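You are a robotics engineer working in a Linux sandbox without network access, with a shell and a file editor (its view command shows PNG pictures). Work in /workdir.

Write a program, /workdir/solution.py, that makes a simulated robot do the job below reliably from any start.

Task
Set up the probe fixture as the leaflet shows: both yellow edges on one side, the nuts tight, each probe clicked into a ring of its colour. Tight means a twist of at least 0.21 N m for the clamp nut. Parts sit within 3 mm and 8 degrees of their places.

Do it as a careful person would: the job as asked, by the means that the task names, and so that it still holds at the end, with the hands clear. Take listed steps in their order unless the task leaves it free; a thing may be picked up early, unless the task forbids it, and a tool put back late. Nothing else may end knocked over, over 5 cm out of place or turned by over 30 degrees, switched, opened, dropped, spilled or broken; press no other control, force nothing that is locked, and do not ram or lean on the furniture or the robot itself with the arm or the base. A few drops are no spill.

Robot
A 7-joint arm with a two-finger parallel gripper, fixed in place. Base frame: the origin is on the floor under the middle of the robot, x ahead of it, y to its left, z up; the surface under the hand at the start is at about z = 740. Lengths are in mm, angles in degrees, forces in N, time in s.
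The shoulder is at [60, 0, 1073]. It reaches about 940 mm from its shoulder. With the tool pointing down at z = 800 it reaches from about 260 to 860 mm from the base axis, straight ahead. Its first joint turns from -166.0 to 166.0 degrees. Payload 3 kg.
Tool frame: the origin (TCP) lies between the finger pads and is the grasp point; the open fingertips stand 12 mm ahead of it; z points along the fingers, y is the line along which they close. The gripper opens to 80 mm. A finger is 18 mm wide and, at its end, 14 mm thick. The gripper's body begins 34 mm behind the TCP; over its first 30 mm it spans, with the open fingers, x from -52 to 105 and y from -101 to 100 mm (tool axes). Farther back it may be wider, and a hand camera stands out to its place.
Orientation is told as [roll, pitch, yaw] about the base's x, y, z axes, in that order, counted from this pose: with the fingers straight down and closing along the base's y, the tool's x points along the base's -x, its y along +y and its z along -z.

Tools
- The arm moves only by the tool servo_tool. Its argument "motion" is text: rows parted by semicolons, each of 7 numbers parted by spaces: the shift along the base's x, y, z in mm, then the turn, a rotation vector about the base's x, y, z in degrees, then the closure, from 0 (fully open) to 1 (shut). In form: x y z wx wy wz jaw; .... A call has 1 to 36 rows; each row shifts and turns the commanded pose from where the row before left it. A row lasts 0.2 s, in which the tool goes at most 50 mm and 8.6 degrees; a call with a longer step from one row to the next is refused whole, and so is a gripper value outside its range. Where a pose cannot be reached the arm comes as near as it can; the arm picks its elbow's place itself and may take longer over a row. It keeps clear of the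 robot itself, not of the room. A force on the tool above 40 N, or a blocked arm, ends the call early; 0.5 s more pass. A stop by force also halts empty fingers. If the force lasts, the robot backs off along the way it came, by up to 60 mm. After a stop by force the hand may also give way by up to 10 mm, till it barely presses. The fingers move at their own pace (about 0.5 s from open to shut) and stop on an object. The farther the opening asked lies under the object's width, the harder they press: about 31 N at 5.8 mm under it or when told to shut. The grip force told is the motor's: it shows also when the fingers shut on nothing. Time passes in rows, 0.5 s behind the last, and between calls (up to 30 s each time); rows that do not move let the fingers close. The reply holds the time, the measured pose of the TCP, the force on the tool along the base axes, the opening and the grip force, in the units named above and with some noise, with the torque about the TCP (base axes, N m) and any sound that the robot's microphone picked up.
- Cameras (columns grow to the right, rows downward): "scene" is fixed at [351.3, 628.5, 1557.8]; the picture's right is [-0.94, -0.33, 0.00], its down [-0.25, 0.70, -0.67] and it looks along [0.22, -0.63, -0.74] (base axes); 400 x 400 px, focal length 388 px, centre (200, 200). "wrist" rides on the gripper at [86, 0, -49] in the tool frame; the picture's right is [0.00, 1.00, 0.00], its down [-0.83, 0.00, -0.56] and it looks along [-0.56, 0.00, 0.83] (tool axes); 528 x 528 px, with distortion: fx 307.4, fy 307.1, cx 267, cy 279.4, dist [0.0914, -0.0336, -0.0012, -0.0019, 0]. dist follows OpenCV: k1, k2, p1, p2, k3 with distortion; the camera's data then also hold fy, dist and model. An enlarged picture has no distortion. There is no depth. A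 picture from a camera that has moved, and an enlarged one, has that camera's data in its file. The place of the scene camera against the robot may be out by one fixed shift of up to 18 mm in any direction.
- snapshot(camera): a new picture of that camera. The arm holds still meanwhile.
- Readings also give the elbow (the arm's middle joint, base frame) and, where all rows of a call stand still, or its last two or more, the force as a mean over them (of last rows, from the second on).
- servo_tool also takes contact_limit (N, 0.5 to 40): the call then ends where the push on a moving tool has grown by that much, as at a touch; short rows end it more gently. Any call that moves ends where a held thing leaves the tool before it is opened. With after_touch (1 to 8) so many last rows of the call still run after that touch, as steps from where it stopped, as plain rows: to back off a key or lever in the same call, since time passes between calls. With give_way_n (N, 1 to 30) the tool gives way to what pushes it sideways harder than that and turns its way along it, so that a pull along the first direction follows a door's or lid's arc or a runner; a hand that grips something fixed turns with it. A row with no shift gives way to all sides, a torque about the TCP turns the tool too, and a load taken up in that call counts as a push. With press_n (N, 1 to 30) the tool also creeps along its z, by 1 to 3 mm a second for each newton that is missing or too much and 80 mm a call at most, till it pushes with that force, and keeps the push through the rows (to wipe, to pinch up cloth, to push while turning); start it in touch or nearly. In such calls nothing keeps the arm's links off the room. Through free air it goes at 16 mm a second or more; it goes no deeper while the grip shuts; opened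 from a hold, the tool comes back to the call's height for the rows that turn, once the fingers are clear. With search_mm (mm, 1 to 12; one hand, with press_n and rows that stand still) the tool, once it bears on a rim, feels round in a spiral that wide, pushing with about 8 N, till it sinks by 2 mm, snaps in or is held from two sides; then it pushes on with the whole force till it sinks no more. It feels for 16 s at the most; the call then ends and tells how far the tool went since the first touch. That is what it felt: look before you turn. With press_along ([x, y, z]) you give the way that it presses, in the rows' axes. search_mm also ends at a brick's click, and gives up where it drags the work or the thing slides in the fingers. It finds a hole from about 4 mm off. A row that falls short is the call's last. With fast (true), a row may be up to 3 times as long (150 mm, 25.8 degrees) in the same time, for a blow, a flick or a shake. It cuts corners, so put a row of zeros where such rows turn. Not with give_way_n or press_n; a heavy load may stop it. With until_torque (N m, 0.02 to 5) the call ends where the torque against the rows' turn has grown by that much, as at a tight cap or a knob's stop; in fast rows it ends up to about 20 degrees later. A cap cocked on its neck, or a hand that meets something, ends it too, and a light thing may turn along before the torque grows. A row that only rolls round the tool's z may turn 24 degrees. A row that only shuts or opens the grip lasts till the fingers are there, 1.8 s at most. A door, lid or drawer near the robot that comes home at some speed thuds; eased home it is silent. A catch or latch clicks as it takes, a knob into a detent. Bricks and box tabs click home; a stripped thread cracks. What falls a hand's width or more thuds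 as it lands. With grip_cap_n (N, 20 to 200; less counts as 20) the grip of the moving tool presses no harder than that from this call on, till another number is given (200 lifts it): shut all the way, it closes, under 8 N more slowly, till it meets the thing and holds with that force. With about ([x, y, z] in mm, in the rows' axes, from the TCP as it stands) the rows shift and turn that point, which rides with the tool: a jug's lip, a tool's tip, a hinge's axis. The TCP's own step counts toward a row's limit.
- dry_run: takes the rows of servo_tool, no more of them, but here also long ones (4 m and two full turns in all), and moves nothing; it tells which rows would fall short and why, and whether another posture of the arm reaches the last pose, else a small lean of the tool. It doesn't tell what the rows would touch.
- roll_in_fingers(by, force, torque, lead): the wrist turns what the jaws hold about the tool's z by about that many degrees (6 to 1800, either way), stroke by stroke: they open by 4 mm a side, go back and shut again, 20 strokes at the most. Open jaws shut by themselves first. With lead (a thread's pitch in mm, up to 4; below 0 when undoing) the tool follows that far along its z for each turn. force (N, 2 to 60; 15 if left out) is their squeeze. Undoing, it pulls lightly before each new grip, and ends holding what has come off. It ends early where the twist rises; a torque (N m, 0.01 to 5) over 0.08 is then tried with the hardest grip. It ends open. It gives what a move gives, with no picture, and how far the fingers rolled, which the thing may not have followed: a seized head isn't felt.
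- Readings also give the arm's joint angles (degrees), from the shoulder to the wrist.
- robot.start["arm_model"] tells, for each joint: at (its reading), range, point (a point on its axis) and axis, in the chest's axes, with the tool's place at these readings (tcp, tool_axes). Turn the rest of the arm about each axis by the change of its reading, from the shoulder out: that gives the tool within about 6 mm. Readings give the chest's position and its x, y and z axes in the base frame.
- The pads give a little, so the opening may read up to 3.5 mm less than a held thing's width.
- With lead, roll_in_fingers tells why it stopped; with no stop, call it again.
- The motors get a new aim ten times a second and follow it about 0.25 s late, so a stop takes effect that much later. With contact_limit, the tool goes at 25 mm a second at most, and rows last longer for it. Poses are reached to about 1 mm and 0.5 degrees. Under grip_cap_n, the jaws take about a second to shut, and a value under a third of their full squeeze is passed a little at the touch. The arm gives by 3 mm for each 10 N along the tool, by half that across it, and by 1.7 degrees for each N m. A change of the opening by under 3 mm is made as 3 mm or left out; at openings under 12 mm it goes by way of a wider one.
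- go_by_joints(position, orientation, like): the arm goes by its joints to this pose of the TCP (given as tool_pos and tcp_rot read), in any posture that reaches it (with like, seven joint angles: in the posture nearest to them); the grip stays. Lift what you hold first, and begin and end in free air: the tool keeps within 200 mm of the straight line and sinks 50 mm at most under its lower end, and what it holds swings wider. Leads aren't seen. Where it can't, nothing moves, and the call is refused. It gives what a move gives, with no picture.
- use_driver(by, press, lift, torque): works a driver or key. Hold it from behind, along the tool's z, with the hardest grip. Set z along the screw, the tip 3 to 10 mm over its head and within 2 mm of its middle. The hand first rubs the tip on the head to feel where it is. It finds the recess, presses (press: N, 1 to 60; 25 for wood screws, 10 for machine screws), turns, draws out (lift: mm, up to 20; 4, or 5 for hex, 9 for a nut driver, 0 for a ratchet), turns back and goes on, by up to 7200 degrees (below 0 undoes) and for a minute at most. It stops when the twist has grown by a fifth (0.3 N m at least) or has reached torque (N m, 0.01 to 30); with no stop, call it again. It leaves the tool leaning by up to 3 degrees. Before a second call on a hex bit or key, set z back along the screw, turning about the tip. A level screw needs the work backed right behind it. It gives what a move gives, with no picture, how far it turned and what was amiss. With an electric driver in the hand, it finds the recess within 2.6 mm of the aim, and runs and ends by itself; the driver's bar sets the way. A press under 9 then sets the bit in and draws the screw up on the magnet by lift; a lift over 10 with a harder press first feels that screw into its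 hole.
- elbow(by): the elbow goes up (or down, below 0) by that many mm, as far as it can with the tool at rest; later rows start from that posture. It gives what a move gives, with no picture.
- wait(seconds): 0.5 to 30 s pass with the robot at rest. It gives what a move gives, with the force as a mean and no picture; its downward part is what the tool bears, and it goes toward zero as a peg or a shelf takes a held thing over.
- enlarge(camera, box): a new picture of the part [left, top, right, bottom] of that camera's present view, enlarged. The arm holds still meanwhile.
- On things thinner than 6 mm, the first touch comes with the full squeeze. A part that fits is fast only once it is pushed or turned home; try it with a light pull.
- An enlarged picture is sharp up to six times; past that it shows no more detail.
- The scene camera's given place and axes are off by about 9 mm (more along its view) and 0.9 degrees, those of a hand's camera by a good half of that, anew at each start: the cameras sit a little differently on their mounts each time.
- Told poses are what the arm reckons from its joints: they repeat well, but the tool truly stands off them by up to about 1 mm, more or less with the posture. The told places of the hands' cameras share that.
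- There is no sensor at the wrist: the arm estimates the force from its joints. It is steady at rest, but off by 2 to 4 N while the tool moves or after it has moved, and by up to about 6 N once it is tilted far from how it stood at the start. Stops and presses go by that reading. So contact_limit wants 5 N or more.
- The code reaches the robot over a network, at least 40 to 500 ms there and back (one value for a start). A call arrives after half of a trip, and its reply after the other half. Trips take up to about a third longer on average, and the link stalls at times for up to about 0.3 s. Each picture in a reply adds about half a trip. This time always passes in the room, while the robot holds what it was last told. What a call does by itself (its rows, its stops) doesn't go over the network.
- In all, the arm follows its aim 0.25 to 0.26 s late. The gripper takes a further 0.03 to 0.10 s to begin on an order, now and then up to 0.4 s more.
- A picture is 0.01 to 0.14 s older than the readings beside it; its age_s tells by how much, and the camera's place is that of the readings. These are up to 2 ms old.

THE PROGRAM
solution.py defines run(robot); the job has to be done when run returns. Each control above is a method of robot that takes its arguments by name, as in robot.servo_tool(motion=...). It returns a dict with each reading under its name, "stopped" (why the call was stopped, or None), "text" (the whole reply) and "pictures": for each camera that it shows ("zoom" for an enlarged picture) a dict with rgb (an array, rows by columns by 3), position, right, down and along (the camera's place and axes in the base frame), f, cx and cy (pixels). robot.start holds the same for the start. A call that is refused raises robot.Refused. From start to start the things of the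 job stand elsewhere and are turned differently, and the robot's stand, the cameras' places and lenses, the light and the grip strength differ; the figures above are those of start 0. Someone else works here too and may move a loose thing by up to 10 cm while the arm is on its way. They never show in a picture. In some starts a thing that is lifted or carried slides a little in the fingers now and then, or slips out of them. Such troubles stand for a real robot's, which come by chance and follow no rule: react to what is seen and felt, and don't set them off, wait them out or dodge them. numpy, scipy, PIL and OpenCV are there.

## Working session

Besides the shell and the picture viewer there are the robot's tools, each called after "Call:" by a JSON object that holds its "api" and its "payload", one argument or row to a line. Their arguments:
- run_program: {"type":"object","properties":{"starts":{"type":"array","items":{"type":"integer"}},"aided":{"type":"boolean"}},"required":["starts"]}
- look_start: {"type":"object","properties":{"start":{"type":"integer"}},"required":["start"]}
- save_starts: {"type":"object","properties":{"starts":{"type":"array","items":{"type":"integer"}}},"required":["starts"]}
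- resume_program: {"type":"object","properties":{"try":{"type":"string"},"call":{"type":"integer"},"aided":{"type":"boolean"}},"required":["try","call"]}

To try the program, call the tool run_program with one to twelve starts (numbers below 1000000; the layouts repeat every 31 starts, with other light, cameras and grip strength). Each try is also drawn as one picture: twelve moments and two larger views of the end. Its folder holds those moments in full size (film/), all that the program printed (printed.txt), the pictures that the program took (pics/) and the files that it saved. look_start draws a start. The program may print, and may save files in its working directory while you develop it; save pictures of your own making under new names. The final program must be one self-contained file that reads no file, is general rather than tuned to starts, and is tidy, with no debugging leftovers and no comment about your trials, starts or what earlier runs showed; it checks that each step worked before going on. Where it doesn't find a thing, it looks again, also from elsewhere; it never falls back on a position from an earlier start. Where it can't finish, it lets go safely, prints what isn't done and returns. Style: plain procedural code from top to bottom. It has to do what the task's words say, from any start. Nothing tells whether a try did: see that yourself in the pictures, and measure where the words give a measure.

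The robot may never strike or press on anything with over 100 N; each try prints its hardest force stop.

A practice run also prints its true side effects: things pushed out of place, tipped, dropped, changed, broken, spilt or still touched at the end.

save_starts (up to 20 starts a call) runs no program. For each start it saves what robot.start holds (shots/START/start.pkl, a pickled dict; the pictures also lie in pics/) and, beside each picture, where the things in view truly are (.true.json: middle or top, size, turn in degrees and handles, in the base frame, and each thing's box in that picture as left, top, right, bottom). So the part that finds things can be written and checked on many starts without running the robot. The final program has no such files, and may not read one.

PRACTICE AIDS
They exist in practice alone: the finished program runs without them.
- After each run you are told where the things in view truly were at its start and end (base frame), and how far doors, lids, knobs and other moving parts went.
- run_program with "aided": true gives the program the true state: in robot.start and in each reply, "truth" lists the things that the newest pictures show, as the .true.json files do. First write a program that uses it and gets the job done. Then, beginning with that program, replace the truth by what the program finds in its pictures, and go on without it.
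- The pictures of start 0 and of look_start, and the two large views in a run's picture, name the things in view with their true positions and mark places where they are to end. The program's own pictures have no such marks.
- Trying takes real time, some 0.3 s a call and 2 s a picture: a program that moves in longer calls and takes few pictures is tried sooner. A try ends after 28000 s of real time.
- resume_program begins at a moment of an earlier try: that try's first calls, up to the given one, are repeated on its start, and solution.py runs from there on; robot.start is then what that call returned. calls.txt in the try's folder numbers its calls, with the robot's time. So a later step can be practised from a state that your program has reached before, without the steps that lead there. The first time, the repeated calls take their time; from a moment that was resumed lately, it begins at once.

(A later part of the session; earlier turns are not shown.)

```bash
cd /workdir && cat src/30_arm* src/40_camera*
```

```text
# ---------------------------------------------------------------- the arm

UPPER_ARM, FOREARM, FOREARM_BEND, WRIST_OFFSET, HAND_LENGTH = 326.6, 392.8, 12.1, 88.0, 207.0
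FULL_OPENING = 80.0
HAND_BODY = [block(None, (-24, 24), (-102, 102), (-55, -34)),
             block(None, (-33, 33), (-102, 102), (-160, -55)),
             block(None, (-53, -30), (-18, 18), (-87, -45)),
             block(None, (30, 78), (-8, 8), (-103, -70)),
             block(None, (76, 104), (-15, 15), (-89, -52)),
             block(None, (104, 116), (-15, 15), (-82, -60)),
             rod(None, 50, (-255, -105))]

S = SimpleNamespace()


class Trouble(Exception):
    """A step did not go as it should."""


def keep(reply):
    if "tool_pos" in reply:
        S.reading = reply
    return reply


def told_hand():
    axes = Rotation.from_euler("xyz", S.reading["tcp_rot"], degrees=True).as_matrix() @ DOWN
    return frame(S.reading["tool_pos"], axes)


def hand():
    """The tool's pose in the frame in which the hand camera measures."""
    return nudged(told_hand(), S.reading_offset)


def outward(place):
    return bearing(place - S.shoulder)


def distance_out(place):
    return np.hypot(*(place - S.shoulder)[:2])


def attitude(yaw, lean=(0, 0, 0)):
    return turn(lean) @ turn(Z * yaw) @ DOWN


def yaw_and_lean(T, twist):
    """Splits a pose's axes; the yaw is counted so that the last joint stands near twist."""
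    lean = unit(np.cross(-Z, T[:3, 2])) * angle(-Z, T[:3, 2])
    yaw = bearing((turn(-lean) @ T[:3, :3] @ DOWN)[:, 0])
    return yaw + 360 * round((outward(T[:3, 3]) + twist - yaw) / 360), lean


def posture(T):
    """The easiest way for the arm to hold a pose: strain (inf if none), twist, wrist centre."""
    x, y, z = T[:3, :3].T
    twist = np.tile(np.arange(-106.0, 197.0, 3.0), 2)
    branch = np.repeat([-1, 1], len(twist) // 2)
    crank = np.outer(np.cos(np.radians(twist)), x) + np.outer(np.sin(np.radians(twist)), y)
    wrist = T[:3, 3] - HAND_LENGTH * z + WRIST_OFFSET * crank
    span = np.linalg.norm(wrist - S.shoulder, axis=1)
    line = unit(wrist - S.shoulder)
    below = unit(line * line[:, 2:] - Z)
    aside = np.cross(line, below)
    hinge = np.cross(z, crank)
    bend = np.arccos(np.clip((span ** 2 + FOREARM ** 2 - UPPER_ARM ** 2) / (2 * span * FOREARM), -1, 1))
    bend += np.radians(FOREARM_BEND)
    a, b, c = (np.sum(v * hinge, 1) for v in (below, aside, line))
    ratio = -c / np.tan(bend) / (np.hypot(a, b) + 1e-9)
    swing = np.arctan2(b, a) + branch * np.arccos(np.clip(ratio, -1, 1))
    swing = (swing + np.pi) % (2 * np.pi) - np.pi
    across = below * np.cos(swing)[:, None] + aside * np.sin(swing)[:, None]
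    forearm = line * np.cos(bend)[:, None] + across * np.sin(bend)[:, None]
    flex = np.degrees(np.arctan2(-np.sum(forearm * crank, 1), forearm @ z))
    roll = np.degrees(np.arccos(np.clip(np.sum(np.cross(line, across) * hinge, 1), -1, 1)))
    strain = (np.abs(swing) + np.maximum(span - 690, 0) / 20 + np.maximum(5 - flex, 0) / 25
              + np.maximum(roll - 90, 0) / 60 + np.maximum(np.abs(twist - 45) - 130, 0) / 40
              + np.maximum(330 - np.linalg.norm((wrist - S.shoulder)[:, :2], axis=1), 0) / 150)
    able = ((np.abs(ratio) <= 1) & (span < 714) & (span > 240) & (flex > -22) & (flex < 160)
            & (roll < 140) & (np.abs(swing) < 1.1))
    strain = np.where(able, strain, np.inf)
    best = strain.argmin()
    return strain[best], twist[best], wrist[best]


def skirting(start, goal, count):
    """Places on the straight line between two poses, but not too near the robot."""
    places = np.linspace(start[:3, 3], goal[:3, 3], count + 1)
    radial = (places - S.shoulder) * [1, 1, 0]
    out = np.linalg.norm(radial, axis=1, keepdims=True)
    return places + unit(radial) * np.maximum(min(out[0, 0], out[-1, 0], 400) - out, 0)


def way(poses, step=40.0, swing=8.0):
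    """Poses, a row apart, that lead from the hand's pose through the given ones, with a rest at each."""
    at = hand()
    yaw, lean = yaw_and_lean(at, -S.reading["joint angles"][6])
    path = [at]
    for goal in poses:
        if np.allclose(goal, at):
            continue
        path += path[-1:] if len(path) > 1 else []
        strain, twist, _ = posture(goal)
        if not np.isfinite(strain) or np.linalg.norm(turn_between(at, goal)) < 20:
            twist = yaw - outward(at[:3, 3])
        goal_yaw, goal_lean = yaw_and_lean(goal, twist)
        turning = abs(goal_yaw - yaw) + np.linalg.norm(goal_lean - lean)
        length = 50 * np.linalg.norm(np.diff(skirting(at, goal, 50), axis=0), axis=1).max()
        count = int(max(length / step, turning / swing)) + 1
        for place, k in zip(skirting(at, goal, count)[1:], np.arange(1, count + 1) / count):
            path.append(frame(place, attitude(yaw + k * (goal_yaw - yaw), lean + k * (goal_lean - lean))))
        at, yaw, lean = goal, goal_yaw, goal_lean
    return path if len(path) > 1 else path * 2


def rows(path):
    closure = 1 - S.opening / FULL_OPENING
    steps = [[*(b[:3, 3] - a[:3, 3]), *turn_between(a, b), closure] for a, b in zip(path, path[1:])]
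    return ";".join(" ".join(f"{value:.4f}" for value in step) for step in steps)


def follow(path, **options):
    for first in range(0, len(path) - 1, 36):
        reply = keep(S.robot.servo_tool(motion=rows(path[first:first + 37]), **options))
        if reply["stopped"]:
            break
    return reply


def move(*poses, step=40.0, swing=8.0, **options):
    return follow(way(poses, step, swing), **options)


def stay(count=1, **options):
    return follow([np.eye(4)] * (count + 1), **options)


def set_fingers(opening):
    S.opening = float(np.clip(opening, 0, FULL_OPENING))
    stay()
    return S.reading["gripper_width"]


def finger_solids(opening, play=0.0):
    return [block(None, (-half, half), (s * opening / 2, s * (opening / 2 + play + thick)), zs)
            for s in SIDES for half, thick, zs in ((9, 15, (-7, 12)), (10, 21, (-15, -7)), (11, 28, (-34, -15)))]

# ---------------------------------------------------------------- the hand camera

MOUNT = frame((86.0, 0.0, -48.6), np.column_stack([Y, turn(Y * -34.22) @ -X, turn(Y * -34.22) @ Z]))


def make_view(picture):
    axes = Rotation.from_matrix(np.column_stack([picture[k] for k in ("right", "down", "along")]))
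    image = cv2.GaussianBlur(picture["rgb"].astype(np.float32), (0, 0), 0.9)
    return SimpleNamespace(image=image, told=frame(picture["position"], axes.as_matrix()),
                           f=picture["f"], centre=np.array([picture["cx"], picture["cy"]]) - 0.5,
                           opening=S.reading["gripper_width"], told_hand=told_hand())


def camera(view):
    return view.told @ S.mount_error


def hand_in(view):
    return view.told @ inverse(MOUNT)


def project(view, points):
    q = carry(inverse(camera(view)), points)
    return q[..., :2] / np.maximum(q[..., 2:], 1.0) * view.f + view.centre


def in_picture(view, pixels, border=2.0):
    return ((pixels > border) & (pixels < len(view.image) - 1 - border)).all(-1)


def sample(image, pixels):
    return cv2.remap(image, np.asarray(pixels, np.float32), None, cv2.INTER_LINEAR,
                     borderMode=cv2.BORDER_REPLICATE)


def take(points=None):
    """An enlarged picture that holds the given points, or the whole field of the camera."""
    lens, size = S.lens, len(S.lens["rgb"])
    corner, side = np.zeros(2), size
    if points is not None:
        q = carry(inverse(hand() @ MOUNT @ S.mount_error), points)
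        pixels = np.clip(q[:, :2] / np.maximum(q[:, 2:], 1.0) * lens["f"] + [lens["cx"], lens["cy"]], 0, size)
        side = np.clip(np.ptp(pixels, axis=0).max(), size / 6, size)
        corner = np.clip((pixels.min(0) + pixels.max(0) - side) / 2, 0, size - side)
    left, top, side = int(corner[0]), int(corner[1]), int(side)
    view = make_view(S.robot.enlarge(camera="wrist", box=[left, top, left + side, top + side])["pictures"]["zoom"])
    seen, told = hand_in(view), told_hand()
    S.reading_offset = np.concatenate([seen[:3, 3] - told[:3, 3], turn_between(told, seen)])
    return view


def around(place, radius):
    return place + radius * np.vstack([np.eye(3), -np.eye(3), unit([[s, t, 0] for s in SIDES for t in SIDES])])


def viewpoint(place, distance, heading, slant, off_fingers):
    """The hand's pose for looking at a place along a heading, slant degrees off the plumb line."""
    axes = turn(Z * heading) @ turn(Y * (off_fingers - slant)) @ DOWN
    ray = turn(Y * -off_fingers) @ Z
    return frame(place - axes @ (MOUNT[:3, 3] + distance * ray), axes)


# ---------------------------------------------------------------- fitting models to pictures

def covered(models, eye, points):
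    """Which points are hidden from an eye by some models, each with its pose."""
    lost = np.zeros(len(points), bool)
    for solids, pose in models:
        back = inverse(pose)
        lost |= hidden(solids, carry(back, eye), carry(back, points), -0.3 if solids[0].colour else 0.7)
    return lost


def unobstructed(view, points, others):
    """Which points the camera sees past the fingers and the other things."""
    return ~covered([(finger_solids(view.opening), hand_in(view))] + others, camera(view)[:3, 3], points)


def contrast(change, colour):
    """A change of colour, in which a change of hue counts for more than mere shading."""
    colour = colour + 8
    shading = colour * (np.sum(change * colour, -1) / np.sum(colour * colour, -1))[..., None]
    return shading + 3 * (change - shading)


def edge_maps(image):
    """Twelve maps of how strongly edges of each direction show in a picture."""
    down, right = (contrast(cv2.Sobel(image, cv2.CV_32F, k, 1 - k) / 4, image) for k in (0, 1))
    cos2, sin2 = np.sum(down ** 2 - right ** 2, -1), np.sum(2 * down * right, -1)
    power = np.hypot(cos2, sin2) + 1e-6
    strength = power / (power + 16.0 ** 2)
    agree = [np.maximum((cos2 * np.cos(a) + sin2 * np.sin(a)) / power, 0) for a in np.arange(12) * np.pi / 6]
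    return [(strength * a ** 2).astype(np.float32) for a in agree]


def edge_bin(along):
    """Which of the twelve maps holds edges that run this way (rows, columns)."""
    return np.round(np.arctan2(along[:, 0], -along[:, 1]) * 12 / np.pi).astype(int) % 12


def best_shift(view, pixels, along, roam):
    """The shift of an outline, up to roam pixels, that lays it best on the picture's edges."""
    shrink = min(1.0, 8 / roam)
    small = cv2.resize(view.image, None, fx=shrink, fy=shrink, interpolation=cv2.INTER_AREA)
    cells = np.round((pixels[:, ::-1] + 0.5) * shrink - 0.5).astype(int).clip(0, len(small) - 1)
    maps = np.pad(np.array(edge_maps(small)), ((0, 0), (8, 8), (8, 8)))
    score = sum(maps[k, i:i + 17, j:j + 17] for k, (i, j) in zip(edge_bin(along[:, ::-1]), cells))
    away = np.hypot(*np.mgrid[-8:9, -8:9]) / (roam * shrink)
    score = cv2.GaussianBlur(score, (0, 0), 0.7) * (1 - 0.15 * away ** 2) * (away < 1.2)
    return (np.array(np.unravel_index(score.argmax(), score.shape))[::-1] - 8) / shrink


def match_edges(view, solids, pose, reach, others, roam):
    """Seeks the picture's edge within reach (mm) of each edge point of a model.

    The whole outline is first shifted by up to roam (mm). Gives the points, the normals of the planes
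    through the lens and the edges found, and how clear each edge is, from 0 to 1.
    """
    eye = camera(view)[:3, 3]
    size = max(2 * s.half.max() for s in solids)
    points, ways = visible_edges(solids, carry(inverse(pose), eye), np.clip(size / 35, 1.0, 4.0))
    world = carry(pose, points)
    scale = view.f / np.linalg.norm(carry(pose, solids[0].middle) - eye)
    span = np.clip(reach * scale, 2.0, 45.0)
    pixels = project(view, world)
    seen = in_picture(view, pixels, 4) & (solids is MODELS["pads"] or unobstructed(view, world, others))
    if seen.sum() < 8:
        return np.zeros((0, 3)), np.zeros((0, 3)), np.zeros(0)
    points, pixels = points[seen], pixels[seen]
    along = unit(project(view, carry(pose, points + 0.1 * ways[seen])) - pixels)
    if roam:
        pixels = pixels + best_shift(view, pixels, along, roam * scale)
    across = along[:, ::-1] * [1, -1]
    offsets = np.arange(-span - 2, span + 2.1, 0.5)
    line = pixels[:, None] + across[:, None] * offsets[:, None]
    profile = np.mean([sample(view.image, line + k * along[:, None]) for k in (-2, 0, 2)], 0)
    slope = np.linalg.norm(contrast(profile[:, 4:] - profile[:, :-4], profile[:, 2:-2]), axis=2)
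    offsets = offsets[2:-2]
    peak = (slope[:, 1:-1] >= slope[:, 2:]) & (slope[:, 1:-1] > slope[:, :-2])
    merit = peak * np.minimum(slope[:, 1:-1], 120) ** 0.75 * np.exp(-(offsets[1:-1] / span) ** 2)
    best, row = merit.argmax(1) + 1, np.arange(len(points))
    before, top, after = (slope[row, best + k] for k in (-1, 0, 1))
    offset = offsets[best] + 0.25 * np.clip((before - after) / np.minimum(before - 2 * top + after, -1e-6), -1, 1)
    found = (pixels + across * offset[:, None] - view.centre) / view.f
    normals = unit(np.column_stack([across, -np.sum(across * found, 1)]))
    return points, normals, np.clip((top - 5) / 14, 0, 1) * (merit.max(1) > 0)


def fit(kind, pose, views, slack, reaches, others=(), roam=0.0, mount_slack=(0,) * 6):
    """Moves a model till its edges lie on those in the pictures.

    slack tells how far the pose may be out: three shifts and three turns, in the world's axes
    or as a 6 x n matrix of ways to move. Gives the pose and the share of the edges that were met.
    """
    solids = MODELS[kind]
    middle = frame(solids[0].middle)
    pose = pose @ middle
    ways = np.diag(slack) if np.ndim(slack) == 1 else np.asarray(slack)
    count = ways.shape[1]
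    mount_ways = np.diag(mount_slack)
    moved = np.zeros(count + 6)
    for reach in reaches:
        matches = [match_edges(view, solids, pose @ inverse(middle), reach, list(others), roam) for view in views]
        clear = np.concatenate([m[2] for m in matches])
        if len(clear) < 8:
            return pose @ inverse(middle), 0.0
        for bound in np.array([1, 0.3, 0, 0, 0]) * roam + 0.15 + reach / 4:
            misses, slopes = [], []
            for view, (points, normals, _) in zip(views, matches):
                world, lens = carry(pose, points - middle[:3, 3]), camera(view)
                normals = normals @ lens[:3, :3].T
                misses.append(np.sum((world - lens[:3, 3]) * normals, 1))
                of_thing = np.hstack([normals, np.radians(np.cross(world - pose[:3, 3], normals))])
                of_lens = -np.hstack([normals @ lens[:3, :3],
                                      np.radians(np.cross(world - lens[:3, 3], normals)) @ lens[:3, :3]])
                slopes.append(np.hstack([of_thing @ ways, of_lens @ mount_ways]))
            miss, slope = np.concatenate(misses), np.vstack(slopes)
            weight = clear / (1 + (miss / bound) ** 2)
            step = -np.linalg.solve(slope.T @ (slope * weight[:, None]) + np.eye(count + 6),
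                                    slope.T @ (miss * weight) + moved)
            moved += step
            pose = nudged(pose, ways @ step[:count])
            S.mount_error = S.mount_error @ nudged(np.eye(4), mount_ways @ step[count:])
        roam = 0.0
    grain = max(np.linalg.norm(pose[:3, 3] - view.told[:3, 3]) / view.f for view in views)
    met = np.minimum(2 * clear, 1) * np.exp(-(miss / (0.5 + 0.6 * grain)) ** 4)
    return pose @ inverse(middle), float(met.mean())
```

```bash
cd /workdir && cat src/55_room* src/60_look*
```

```text
# ---------------------------------------------------------------- keeping clear of things

def add_thing(kind, pose, colour=None, loose=True, merit=1.0):
    S.things.append(SimpleNamespace(kind=kind, pose=pose, colour=colour, loose=loose, merit=merit))
    return S.things[-1]


def forget(thing):
    S.things = [other for other in S.things if other is not thing]


def middle_of(thing):
    return carry(thing.pose, MIDDLES[thing.kind])


def models_but(*things):
    return [(MODELS[t.kind], t.pose) for t in S.things if all(t is not thing for thing in things)]


def bodies(solids):
    return [solid for solid in solids if solid.half.min() > 0.3]


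@lru_cache(None)
def skin(kind):
    """Points on the edges of a thing's blocks and all over the sides of its rods."""
    points = []
    for solid in bodies(MODELS[kind]):
        if solid.round:
            radius, _, half = solid.half
            ring = spread(np.pi, min(3.0 / radius, 1.0))
            points.append([solid.middle + (radius * np.cos(a), radius * np.sin(a), z)
                           for a in ring for z in np.linspace(-half, half, int(half / 2) + 2)])
        else:
            points += [solid_edges(solid, None, max(3.0, solid.half.max() / 20))[0], corners([solid])]
    return np.vstack(points)


def corners(solids):
    return np.vstack([solid.middle + solid.half * list(product(SIDES, repeat=3)) for solid in solids])


def floor_under(points):
    """The height of the table, or of a board, the base or the mounted plate where one lies under a point."""
    height = np.full(len(points), S.table)
    for thing in S.things:
        if thing.kind in ("base", "nest board", "probe board", "plate") and not thing.loose:
            slab = MODELS[thing.kind][0]
            over = (np.abs(carry(inverse(thing.pose), points)[:, :2]) < slab.half[:2] + 1.5).all(1)
            over &= points[:, 2] > thing.pose[2, 3] - 20
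            height[over] = np.maximum(height[over], thing.pose[2, 3] + slab.middle[2] + slab.half[2])
    return height


def surroundings(*left_out):
    """What the hand must keep clear of: points on all things, and the broad faces apart."""
    things = [t for t in S.things if t.merit > 0.55 and all(t is not thing for thing in left_out)]
    slabs = [(solid, inverse(t.pose)) for t in things if t.kind in ("leaflet", "unit", "plate")
             for solid in bodies(MODELS[t.kind])]
    return np.vstack([np.zeros((1, 3))] + [carry(t.pose, skin(t.kind)) for t in things]), slabs


def gap(solids, pose, scene, enough):
    """The least distance between some solids and the surroundings, counted up to enough."""
    points, slabs = scene
    ends = corners(solids)
    local = carry(inverse(pose), points)
    local = local[((local > ends.min(0) - enough) & (local < ends.max(0) + enough)).all(1)]
    gaps = [distance_to(solid, local).min() for solid in solids if len(local)]
    gaps += [distance_to(slab, carry(back @ pose, ends)).min() for slab, back in slabs]
    return min(gaps + [enough])


def headroom(points):
    return np.min(points[:, 2] - floor_under(points))


def lowest(pose):
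    """The height of the lowest point of the hand and of what it holds."""
    points = corners(HAND_BODY + finger_solids(FULL_OPENING))
    if S.held:
        points = np.vstack([points, carry(S.grip, skin(S.held.kind))])
    return carry(pose, points)[:, 2].min()


def room(pose, scene, enough):
    """How far the hand and what it holds are from the surroundings."""
    free = gap(HAND_BODY + finger_solids(S.reading["gripper_width"]), pose, scene, enough)
    return min(free, gap(bodies(MODELS[S.held.kind]), pose @ S.grip, scene, enough)) if S.held else free


def raised(pose, height):
    return shifted(pose, Z * max(height - pose[2, 3], 0))


def is_at(goal, shift=3.0, swing=2.5):
    return (np.linalg.norm(hand()[:3, 3] - goal[:3, 3]) < shift
            and np.linalg.norm(turn_between(hand(), goal)) < swing)


def crossing(goal):
    """The poses that lead straight up, across at the lowest safe height, and straight down to a pose."""
    scene, start = surroundings(S.held), hand()
    for height in S.table + np.arange(80, 420, 20):
        above, beyond = raised(start, height), raised(goal, height)
        across = [pose for pose in way([above, beyond]) if np.abs(pose - start)[:2].max() > 0.01]
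        if all(lowest(pose) > S.table + 85 and room(pose, scene, 20) >= 20 for pose in across):
            return above, beyond, goal
    raise Trouble("there is no free way for the hand")


def travel(goal):
    poses = crossing(goal)
    contorted = abs(S.reading["joint angles"][2]) > 85 and not S.held
    if contorted or "short" in S.robot.dry_run(motion=rows(thinned(np.array(way(poses)), 37)))["text"]:
        swing_round(goal)
        poses = crossing(goal)
    move(*poses)
    if not is_at(goal):
        raise Trouble("the arm did not get to its pose")


def swing_round(goal):
    """Changes the arm's posture, high above the table, for a plain one that reaches a pose."""
    def aloft(pose):
        inward = unit((S.shoulder - pose[:3, 3]) * [1, 1, 0]) * (distance_out(pose[:3, 3]) - 480)
        return frame(raised(shifted(pose, inward), S.table + 300)[:3, 3], attitude(yaw_and_lean(pose, 0)[0]))

    move(raised(hand(), S.table + 220), aloft(hand()))
    told = nudged(aloft(goal), -S.reading_offset)
    keep(S.robot.go_by_joints(
        position=told[:3, 3].tolist(), like=[outward(goal[:3, 3]), 5, 0, 115, 0, 60, -float(posture(goal)[1])],
        orientation=Rotation.from_matrix(told[:3, :3] @ DOWN).as_euler("xyz", degrees=True).tolist()))


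def standoff(pose, opening):
    """The shift by which the hand best leaves a pose: straight up, or back along the fingers."""
    scene, solids = surroundings(), HAND_BODY + finger_solids(opening)
    return max(Z * 40, pose[:3, 2] * -45, key=lambda by: min(
        gap(solids, shifted(pose, share * by + Z * up), scene, 1.5)
        for share, up in ((0.2, 0), (0.4, 0), (0.7, 0), (1, 0), (1, 20), (1, 40))))


# ---------------------------------------------------------------- finding the things

# kind, which of its directions is up, level and depth of the edges seen from above, step and span of yaw, grain
RESTS = [("plate", Z, 10, 1, 3, 360, 3.0), ("unit", Z, 57, 2, 6, 180, 2.0), ("jaw", Z, 20, 1, 8, 360, 2.0),
         ("nut", Z, 17, 1, 360, 360, 1.3), ("nut", X, 0, 14, 15, 360, 1.3),
         ("nut", unit((0.8, 0, 0.6)), 10, 14, 20, 360, 1.3), ("probe", X, 0, 6, 10, 360, 1.3),
         ("tube", Z, 70, 1, 360, 360, 1.3), ("tube", X, 0, 9, 8, 180, 2.0)]
RARE_RESTS = [("jaw", X, 17, 8, 8, 180, 2.0), ("jaw", -X, 10, 1, 8, 180, 2.0), ("jaw", Y, 37, 1, 10, 360, 1.3),
              ("unit", -Z, 0, 1, 6, 180, 2.0), ("unit", X, 43, 1, 6, 360, 2.0), ("unit", Y, 27, 1, 6, 360, 2.0),
              ("unit", -Y, 27, 1, 6, 360, 2.0), ("nut", -Z, -3, 4, 360, 360, 1.3), ("probe", -Z, -10, 10, 360, 360, 1.3)]
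NEEDED = {("jaw", None): 2, ("unit", None): 1, ("tube", None): 2, ("plate", None): 1, ("nut", None): 2,
          **Counter(("probe", colour) for colour, _, _ in RINGS)}
SURE, URGENT = 0.6, 2.0
TILES = [(315, 40), (-315, 40), (120, -130), (-120, -130), (430, -140), (-430, -140), (0, 90),
         (480, 190), (-480, 190), (200, 170), (-200, 170), (0, -260)]


def resting(kind, up, height):
    """The pose of a thing that lies at a height with one of its directions up."""
    return frame(Z * (height - np.min(skin(kind) @ up)), axis_frame(np.zeros(3), up)[:3, :3].T)


def look(place, radius, distance, slant, heading=None, unlike=(), subject=None):
    """Takes a picture of a place, as nearly from the wanted direction as the arm can."""
    scene, blockers, choices = surroundings(S.held), models_but(subject, S.held), []
    wide = radius > 0.4 * distance
    for aside, steep, off_fingers in product(range(-90, 210, 30), range(8, 57, 8), (22,) if wide else (12, 24)):
        pose = viewpoint(place, distance, outward(place) + aside, steep, off_fingers)
        eye = carry(pose, MOUNT[:3, 3])
        cost = abs(steep - slant) / 12 + np.linalg.norm(turn_between(hand(), pose)) / 150
        if heading is not None:
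            cost += angle(turn(Z * heading) @ X, (place - eye) * [1, 1, 0]) / 25
        cost += sum(max(42 - angle(eye - place, view.told[:3, 3] - place), 0) / 5 for view in unlike)
        choices.append((cost + posture(pose)[0], pose, eye))
    best = (np.inf, None)
    for cost, pose, eye in sorted(choices, key=lambda choice: choice[0]):
        if cost >= best[0]:
            break
        if lowest(pose) > S.table + 85 and room(pose, scene, 25) >= 25:
            if subject:
                cost += 4 * obscured(subject.kind, subject.pose, eye, blockers)
            best = min(best, (cost, pose), key=lambda choice: choice[0])
    if best[1] is None:
        raise Trouble("the camera cannot get a view of the place")
    travel(best[1])
    return take(around(place, radius) * [1, 1, 0] + Z * place[2] if wide else around(place, radius))


def find_base():
    for heading in likely_headings():
        place = S.shoulder * [1, 1, 0] + turn(Z * heading) @ X * 590 + Z * (S.table + DECK)
        travel(viewpoint(place, 480, heading, 22, 20))
        view = take()
        S.table_colour = plain_colour(view.image)
        poses = turned_about(frame(Z * S.table), 4)
        for _, pose in spot(chart(view, place, 360, 3.0), "base", Z, DECK, 1, poses, 3, 0.15):
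            pose, score = fit("base", pose, [view], [8, 8, 0.1, 0, 0, 3], [5, 3, 2, 2])
            if score > 0.5 and colour_match("base", pose, [view])[0] > 0.25:
                return add_thing("base", pose, loose=False), view
    raise Trouble("the base is not to be seen")


def calibrate(base, overview):
    """Learns how the camera sits on the hand, from the base seen from all sides and from the finger pads."""
    place, heading = carry(base.pose, (0, 0, 35)), outward(base.pose[:3, 3])
    outline = carry(base.pose, [*product((-120, 120), (-70, 70), (0, DECK)), (-100, 0, 120), (100, 0, 120)])
    views = []
    for aside, slant, distance in ((0, 12, 310), (-80, 32, 300), (0, 50, 270), (80, 32, 300)):
        travel(viewpoint(place, distance, heading + aside, slant, np.clip(slant, 16, 30) - 2))
        views.append(take(outline))
    pose, slack = base.pose, [8, 8, 5, 0, 0, 2]
    for roam, reaches in ((18, [3, 2]), (5, [2, 1.5, 1, 1])):
        pose, _ = fit("base", pose, views, slack, reaches, roam=roam, mount_slack=[4, 4, 4, 0.5, 0.5, 0.5])
    for reach in (2.5, 1, 1):
        _, pads = fit("pads", hand_in(overview), [overview], [0] * 6, [reach, 0.7 * reach, 0.7],
                      mount_slack=[4, 4, 4, 0, 0, 0])
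        pose, score = fit("base", pose, views, slack, [2, 1.2, 1], mount_slack=[0, 0, 0, 0.5, 0.5, 0.5])
    base.pose, S.table = pose, pose[2, 3]
    if min(pads, score) < 0.6:
        raise Trouble("the camera could not be calibrated")
    return views


def find_leaflet(views):
    found = [judged("leaflet", S.base.pose @ frame((x, 213, 5), turn(X * 60)), views,
                    [10, 10, 2, 2, 2, 3], [10, 7, 5, 3, 2]) for x in range(-130, 131, 13)]
    add_thing("leaflet", max(found, key=lambda item: item[0])[1], loose=False)


def find_board(view, place):
    poses = turned_about(frame(Z * S.table, turn(Z * -30) @ S.base.pose[:3, :3]), 3, 61)
    found = [(*fit(kind, pose, [view], [6, 6, 0, 0, 0, 2], [4, 3, 2, 1.5], roam=8), kind)
             for _, pose in spot(chart(view, place, 230, 4.0), "board", Z, BOARD_TOP, 1, poses, 2, 0.15)
             for kind in ("nest board", "probe board")]
    pose, score, kind = max(found, key=lambda item: item[1], default=(None, 0, None))
    if score > 0.4 and all(thing.kind != kind for thing in S.things):
        add_thing(kind, pose, loose=False)


def judged(kind, pose, views, slack, reaches, others=(), roam=0.0):
    """Fits a thing, and gives its merit by edges and colours, its pose and its colour."""
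    pose, score = fit(kind, pose, views, slack, reaches, others, roam)
    match, colour = colour_match(kind, pose, views, others)
    return score * np.sqrt(match), pose, colour


def survey(place, radius=225, wanted=None):
    """Takes stock anew of the loose things on a level round a place, and searches harder for a wanted kind."""
    level, place = place[2], place + Z * 10
    view = look(place, radius, 1.4 * radius + 120, 16)
    eye, S.table_colour = camera(view)[:3, 3], plain_colour(view.image)
    if sum("board" in thing.kind for thing in S.things) < 2:
        find_board(view, place)

    def in_view(point):
        return (np.abs(point - place)[:2].max() < radius and in_picture(view, project(view, point), 25)
                and unobstructed(view, point[None], [])[0])

    found = []
    for thing in [t for t in S.things if t.loose and in_view(middle_of(t))]:
        merit = judged(thing.kind, thing.pose, [view], [2, 2, 3, 4, 4, 4], [3, 2, 1.2], models_but(thing))[0]
        there = merit > 0.27 or obscured(thing.kind, thing.pose, eye, models_but(thing)) > 0.25
        if not there or thing.merit < SURE:
            forget(thing)
        if there and thing.merit < SURE:
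            found.append((thing.merit, thing.pose, thing.colour, thing.kind))
    fixed = [(MODELS[thing.kind], thing.pose) for thing in S.things if not thing.loose]
    sheets = {grain: chart(view, place, radius + 25, grain) for *_, grain in RESTS}
    for kind, up, top, band, step, span, grain in RESTS + [rest for rest in RARE_RESTS if rest[0] == wanted]:
        poses = turned_about(resting(kind, up, level + 4), step, span)
        guesses = [grounded(kind, pose, eye) for _, pose in spot(sheets[grain], kind, up, top, band, poses, 40, 0.22)]
        guesses = [pose for pose in guesses if in_view(carry(pose, MIDDLES[kind]))
                   and not explained(kind, pose, 1.0, eye)][:20 if kind in ROUND else 6]
        if kind == "jaw":
            guesses += [turned_round(kind, pose) for pose in guesses]
        if kind == "probe":
            guesses += [board.pose @ frame((x, y, 28 - PIN_LENGTH)) for board in S.things for x, y in SOCKETS
                        if board.kind == "probe board" and in_view(carry(board.pose, (x, y, 38)))]
        found += [(*judged(kind, pose, [view], [3, 3, 3, 6, 6, 6], [2.5, 2, 1.5, 1.2], fixed), kind) for pose in guesses]
        admit([find for find in found if find[0] > 0.72], eye)
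    admit([find for find in found if find[0] > (0.33 if find[3] == wanted else 0.42)], eye)


def grounded(kind, pose, eye):
    """A pose slid along the line of sight till the thing rests on what is under it."""
    middle = carry(pose, MIDDLES[kind])
    drop = carry(pose, skin(kind))[:, 2].min() - floor_under(middle[None])[0]
    return shifted(pose, on_level(eye, middle, middle[2] - drop) - middle)


def turned_round(kind, pose):
    middle = frame(carry(pose, MIDDLES[kind]))
    return middle @ flat_frame(0, 0, 0, 180) @ inverse(middle) @ pose


def obscured(kind, pose, eye, others):
    """The share of a thing's upper half that other things hide from an eye."""
    points = carry(pose, thinned(skin(kind), 60))
    return covered(others, eye, points[points[:, 2] >= np.median(points[:, 2])]).mean()


def admit(finds, eye):
    """Adds finds to the known things, and drops doubtful ones of a kind that is complete."""
    for merit, pose, colour, kind in sorted(finds, key=lambda find: -find[0]):
        dud = any(k == kind and np.linalg.norm(place - carry(pose, MIDDLES[kind])) < 12 for k, place in S.duds)
        if not (dud and merit < 0.75) and not explained(kind, pose, merit, eye):
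            add_thing(kind, pose, colour, merit=merit)
    sure = Counter((thing.kind, thing.colour) for thing in S.things if thing.merit > SURE)
    S.things = [t for t in S.things if t.merit > SURE or sure[t.kind, t.colour] < NEEDED.get((t.kind, t.colour), 0)]


def explained(kind, pose, merit, eye):
    """Whether what was taken for a thing is rather a part of one that is known."""
    middle = carry(pose, MIDDLES[kind])
    beneath = on_level(eye, middle, max(middle[2] - 12, floor_under(middle[None])[0] + 2))
    points = carry(pose, thinned(skin(kind), 100))
    for thing in S.things:
        back = inverse(thing.pose)
        if thing.kind == kind and np.linalg.norm(middle_of(thing) - middle) < 11:
            return True
        if thing.kind in MIDDLES and np.linalg.norm(middle_of(thing) - middle) < 150:
            solids = bodies(MODELS[thing.kind])
            if any(np.mean(distance_to(solid, carry(back, points)) < -2) > 0.1 for solid in solids):
                return True
        for label in [solid for solid in MODELS[thing.kind] if solid.colour == "label"]:
            under = carry(back, on_level(eye, middle, carry(thing.pose, label.middle)[2]))
            if kind in ("tube", "jaw") and merit < 0.72 and distance_to(label, under) < 6:
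                return True
    return (obscured(kind, pose, eye, models_but()) > 0.45
            or merit < 0.7 and covered(models_but(), eye, beneath[None])[0])


def stock(kind, colour, least=0.0):
    things = [t for t in S.things if t.loose and (t.kind, t.colour) == (kind, colour) and t.merit > least]
    return sorted(things, key=lambda thing: -thing.merit)


def take_stock():
    for x, y in TILES[:7]:
        survey(carry(S.base.pose, (x, y, 0)))
        if all(len(stock(*key, SURE)) >= count for key, count in NEEDED.items()):
            break


def other_lies(thing):
    """Poses that a thing might have in place of the one it was first taken to have."""
    middle = middle_of(thing)
    if thing.kind == "nut":
        turns = [turn(Z * yaw) @ turn(Y * tilt) for tilt in (0, 28, 55, 90, 125, 180)
                 for yaw in range(0, 360 if tilt % 180 else 1, 30)]
    else:
        turns = [turn(20 * axis) @ thing.pose[:3, :3] for axis in (X, -X, Y, -Y, Z / 2, -Z / 2, 9 * Z)]
    return [frame(middle - axes @ MIDDLES[thing.kind], axes) for axes in turns]


def label_side(pose, views):
    """The unit's pose, turned half round if its label proves to be on the other side."""
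    votes = 0.0
    for view, side in product(views, SIDES):
        places = carry(pose, [(x, side * 27, z) for x in range(-30, 31, 5) for z in (40, 44, 48)])
        facing = side * pose[:3, 1] @ unit(camera(view)[:3, 3] - places[0])
        tone = tones(sample(view.image, project(view, places)[None])[0])
        votes += max(facing - 0.1, 0) * side * (np.mean(tone[:, 0] > 0.4) - 0.25)
    return pose @ flat_frame(0, 0, 0, 180 * (votes > 0))


def examine(thing):
    """Measures a loose thing and its neighbours closely from two sides; tells if it is there."""
    place = middle_of(thing)
    size = np.linalg.norm(skin(thing.kind) - MIDDLES[thing.kind], axis=1).max()
    radius, heading = size + 35, None
    if thing.kind == "unit":
        across = thing.pose[:3, 1]
        heading = bearing(across * np.sign(across @ (place - S.shoulder)))
    views = [look(place, radius, 130 + 1.7 * radius, 32, heading, subject=thing)]
    views.append(look(place, radius, 130 + 1.7 * radius, 16, unlike=views, subject=thing))
    for each in [thing] + [t for t in S.things if t.loose and t is not thing]:
        if each is thing or all(in_picture(view, project(view, middle_of(each)), 70) for view in views):
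            others, slack = models_but(each), [4, 4, 4, 8, 8, 8]
            best = judged(each.kind, each.pose, views, slack, [2.5, 2, 1.5, 1, 0.7], others, roam=8)
            if best[0] < 0.75 and each is thing:
                tries = [judged(each.kind, pose, views, slack, [2.5, 2, 1.5], others, roam=8)
                         for pose in other_lies(each)]
                tries = [judged(each.kind, pose, views, slack, [2, 1.5, 1, 0.7], others)
                         for _, pose, _ in sorted(tries, key=lambda item: -item[0])[:4]]
                best = max(tries + [best], key=lambda item: item[0])
            if best[0] > 0.5:
                each.merit, each.pose, each.colour = best
            elif each is thing or each.merit < SURE:
                S.duds.append((each.kind, middle_of(each)))
                forget(each)
                if each is thing:
                    return False
    if thing.kind == "unit":
        thing.pose = label_side(thing.pose, views)
    return True


def search_plan(near):
    """Where to survey for a thing, nearest places first, and how widely."""
    tiles = sorted(carry(S.base.pose, [(x, y, 0) for x, y in TILES]), key=lambda tile: np.linalg.norm(tile - near))
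    tops = [carry(t.pose, (0, 0, PLATE_TOP - PLATE_FOOT)) for t in S.things if t.kind == "plate" and not t.loose]
    return ([(near * [1, 1, 0] + Z * S.table, 160)] + [(top, 130) for top in tops]
            + [(tile, radius) for radius in (225, 160) for tile in tiles])


def locate(kind, colour, near=None, but=()):
    """Finds a loose thing of a kind: where it was last seen, round that place, or anywhere."""
    kit = carry(S.base.pose, (*TILES[kind not in ("nut", "probe")], 0))
    places = search_plan(kit if near is None else near)
    for _ in range(80):
        known = [t for t in stock(kind, colour) if all(t is not other for other in but)]
        if known:
            thing, place = known[0], middle_of(known[0])
            trusted = thing.merit > SURE
            if examine(thing) and thing.colour == colour:
                return thing
            if trusted:
                survey(*search_plan(place)[0], kind)
        elif places:
            survey(*places.pop(0), kind)
        else:
            break
    S.duds = []
    raise Trouble(f"no {colour + ' ' if colour else ''}{kind} is to be seen")
```

```bash
cd /workdir && cat src/65_plan*
```

```text
# ---------------------------------------------------------------- choosing grasps

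Grip = namedtuple("Grip", "axis width patch aims cost")
Plan = namedtuple("Plan", "cost hand source width spare goal")
PAD_MIDDLE, PLAY, CLEARANCE = 3.25, 2.0, 1.6


def grip(axis, width, spans, aims, cost=0.0):
    """A way to hold a thing: the line of closing, the width, where the pads may bear, where to aim them."""
    patch = np.array(list(product(*(np.linspace(a, b, int((b - a) / 1.5) + 1) for a, b in spans))))
    return Grip(axis, width, patch, list(product(*aims)), cost)


GRIPS = {
    "jaw": [grip(Y, 73.6, [(-9, 23), (0, 0), (1, 19)], [(3, 10, 16), [0], (11, 15)], 0.3),
            grip(X, 20, [(0, 0), (-28, 28), (1, 19)], [[0], (0, -8, 8, -15, 15), (11, 15)]),
            grip(Z, 20, [(-9, 9), (-36, 36), (10, 10)], [[0], (0, -15, 15, -28, 28), [10]])],
    "unit": [grip(Y, 55.5, [(-42, 42), (0, 0), (35, 57)], [(0, -12, 12), [0], (45, 49)]),
             grip(Y, 55.5, [(-42, 42), (0, 0), (1, 34)], [(0, -30, 30), [0], (10, 22)], 1.0),
             grip(Z, 58, [(-42, 42), (-26, 26), (29, 29)], [(0, -30, 30), (-16, 16), [29]], 1.0)],
    "tube": [grip(Y, 18, [(0, 0), (0, 0), (0, 70)], [[0], [0], (6, 12, 20, 35, 50, 58, 64)])],
    "plate": [grip(Y, 56, [(-99, 99), (0, 0), (1, 9)], [range(-90, 91, 15), [0], [7]])]
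    + [grip(turn(X * roll) @ Y, 56.8, [(-99, 99), (0, 0), (5, 5)], [range(-90, 91, 15), [0], [7]], abs(roll) / 6)
       for roll in (10, -10, 16, -16)],
    "nut": [grip(Y, 28, [(0, 0), (0, 0), (6, 17)], [[0], [0], (12, 14)])],
    "probe": [grip(Y, 12, [(0, 0), (0, 0), (19, 44)], [[0], [0], (14, 17, 21, 26, 32, 36, 39, 42)]),
              grip(Y, 4, [(0, 0), (0, 0), (3, 19)], [[0], [0], (3, 7)], 1.5)],
}
# The directions that are up as a thing lies on the table, by how many more times it has to be put down.
TURNINGS = {"jaw": [[Z], [X, -X, Y]], "unit": [[Z], [X, -X], [Y, -Y, -Z]], "tube": [[Z], [X]], "plate": [[Z]],
            "nut": [[Z], [X], [-Z]], "probe": [[X]]}
STEEPEST = {"jaw": 62, "unit": 62, "tube": 49, "plate": 49, "nut": 49, "probe": 49}
TOLERABLE_LEVER = {"jaw": 40, "unit": 12, "tube": 90, "plate": 30, "nut": 40, "probe": 40}


def alike(kind, pose, step=15):
    """A pose, or for a round thing its turns about its own axis that the fingers can meet."""
    if kind not in ROUND:
        return [pose]
    upright = abs(pose[2, 2]) > 0.9
    pose = axis_frame(pose[:3, 3], pose[:3, 2])
    return [pose @ flat_frame(0, 0, 0, yaw) for yaw in range(0, 360, step if upright else 180)]


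def lean_cost(kind, pose):
    lean = angle(pose[:3, 2], -Z)
    return 0.7 * (lean / 45) ** 2 + lean / 150 if lean < STEEPEST[kind] else np.inf


def grasps(kind, pose):
    """All grasps of a thing that keep the fingertips off its support, each with a cost, cheapest first."""
    found = []
    for source, way_to_hold, tilt in product(alike(kind, pose), GRIPS[kind], np.arange(0, 360, 7.5)):
        for y in [way_to_hold.axis] + [-way_to_hold.axis] * (kind not in ROUND):
            z = turn(y * tilt) @ axis_frame(np.zeros(3), y)[:3, 0]
            axes = source[:3, :3] @ np.column_stack([np.cross(y, z), y, z])
            if abs(axes[2, 1]) > 0.45 or axes[2, 2] > -np.cos(np.radians(STEEPEST[kind])):
                continue
            tips = corners(finger_solids(way_to_hold.width, PLAY)[::3]) @ axes.T
            patch = carry(source, way_to_hold.patch)
            for aim in way_to_hold.aims:
                place = carry(source, aim) - PAD_MIDDLE * axes[:, 2]
                place[2] += max(CLEARANCE - headroom(place + tips), 0)
                on_pad = (patch - place) @ axes
                touched = patch[(np.abs(on_pad[:, 0]) <= 9) & (np.abs(on_pad[:, 2] - PAD_MIDDLE) <= 8.75)]
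                extent = np.linalg.norm(np.ptp(touched, axis=0)) if len(touched) else 0
                if extent > 2.9:
                    lever = np.linalg.norm(touched.mean(0) - carry(source, MIDDLES[kind]))
                    cost = way_to_hold.cost + 6 / extent + lever / TOLERABLE_LEVER[kind]
                    at = frame(place, axes)
                    found.append((cost + lean_cost(kind, at), at, source, way_to_hold.width))
    return sorted(found, key=lambda grasp: grasp[0])


def hand_cost(pose, width, scene):
    """How hard a pose is on the arm and how close it comes to things, and the room beside the fingers."""
    strain = posture(pose)[0]
    if np.isinf(strain):
        return np.inf, 0
    solids = finger_solids(width, PLAY)
    fingers = gap(solids, pose, scene, 9)
    if fingers < 0.6 or headroom(carry(pose, corners(solids))) < 0.3:
        return np.inf, 0
    body = min(gap(HAND_BODY, pose, scene, 14), headroom(carry(pose, corners(HAND_BODY[:-1]))))
    if body < 3:
        return np.inf, 0
    return strain + max(4 - fingers, 0) ** 2 / 8 + max(14 - body, 0) ** 2 / 100, fingers


def best_move(thing, pose, goals, upright=False):
    """The cheapest grasp by which a thing gets from a pose to one of some goals, each with its cost."""
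    scene, own, ends = surroundings(thing), (skin(thing.kind), []), {}
    best = Plan(np.inf, *[None] * 5)
    for cost, at, source, width in grasps(thing.kind, pose):
        if cost >= best.cost:
            break
        on_thing = inverse(source) @ at
        key = (np.round(on_thing, 1) + 0.0).tobytes()
        if key not in ends:
            ends[key] = (np.inf, None)
            centred = on_thing[2, 2] < -0.9995 and np.hypot(*on_thing[:2, 3]) < 0.7
            if centred >= upright and gap(HAND_BODY + finger_solids(width + 2 * PLAY), on_thing, own, 2) > 1.5:
                choices = [(extra + lean_cost(thing.kind, goal @ on_thing), goal) for extra, goal in goals]
                for extra, goal in sorted(choices, key=lambda choice: choice[0]):
                    if extra >= min(ends[key][0], best.cost - cost):
                        break
                    total = extra + hand_cost(goal @ on_thing, width, scene)[0]
                    ends[key] = min(ends[key], (total, goal), key=lambda end: end[0])
        extra, goal = ends[key]
        if cost + extra < best.cost:
            here, spare = hand_cost(at, width, scene)
            here += 2 * sum(np.linalg.norm(at[:3, 3] - failed[:3, 3]) < 10 and angle(at[:3, 2], failed[:3, 2]) < 15
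                            and abs(at[:3, 1] @ failed[:3, 1]) > 0.9 for failed in S.failed_grasps)
            if cost + extra + here < best.cost:
                best = Plan(cost + extra + here, at, source, width, spare, goal)
    return best


def free_spot(thing):
    """A bare place on the table, near the robot, where a thing can be put down and taken anew."""
    points = surroundings(thing)[0]
    size = np.linalg.norm((skin(thing.kind) - MIDDLES[thing.kind])[:, :2], axis=1).max()
    spots = carry(S.base.pose, list(product(range(-160, 161, 40), (-135, -165, -195), [0])))
    free = [min(np.linalg.norm((points - spot)[:, :2], axis=1).min(), max(size + 30, 80))
            - abs(distance_out(spot) - 450) / 8 - np.linalg.norm(spot - S.base.pose[:3, 3]) / 20 for spot in spots]
    return spots[np.argmax(free)]


def laid_down(kind, spot, up, yaw, tip=0):
    """The pose of a thing on the table at a spot, maybe still tipped a little."""
    pose = frame(axes=turn(Z * yaw) @ turn(Y * tip)) @ resting(kind, up, 0)
    return shifted(pose, spot - carry(pose, MIDDLES[kind]) * [1, 1, 0] - Z * carry(pose, skin(kind))[:, 2].min())


def ways_down(kind, spot, up, yaw):
    """The poses, each with a cost, from which a thing that is let go comes to lie in a given way."""
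    poses = [(0, pose) for pose in either_way(kind, laid_down(kind, spot, up, yaw))]
    if kind == "nut":
        poses += [(0.5, laid_down(kind, spot, up, spin, tip) @ flat_frame(0, 0, 0, roll)) for tip in (15, -15)
                  for spin, roll in (product(range(0, 360, 15), [0]) if up[2] else [(yaw, 0), (yaw, 180)])]
    return [(cost + drop / 4, shifted(pose, Z * drop)) for cost, pose in poses for drop in (0, 2, 6)]


def by_way_of_table(thing, goals, upright):
    """The cheapest way to put a thing down so that it is a step nearer to being taken for its goals."""
    kind, spot = thing.kind, free_spot(thing)
    for ups in TURNINGS[kind]:
        stops = []
        for up in ups:
            for yaw in range(0, 1 if kind in ROUND and up[2] else 360, 30):
                onward = best_move(thing, laid_down(kind, spot, up, yaw), goals, upright).cost
                if np.isfinite(onward):
                    stops += [(onward + cost, pose) for cost, pose in ways_down(kind, spot, up, yaw)]
        goals, upright = stops, False
        plan = best_move(thing, thing.pose, goals)
        if np.isfinite(plan.cost):
            break
    return plan


def either_way(kind, pose):
    """All poses in which a thing looks and serves the same."""
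    poses = alike(kind, pose)
    if kind in ("tube", "jaw"):
        over = frame(Z * 2 * MIDDLES[kind][2], turn(X * 180))
        poses += [each @ over for each in poses]
    return poses
```

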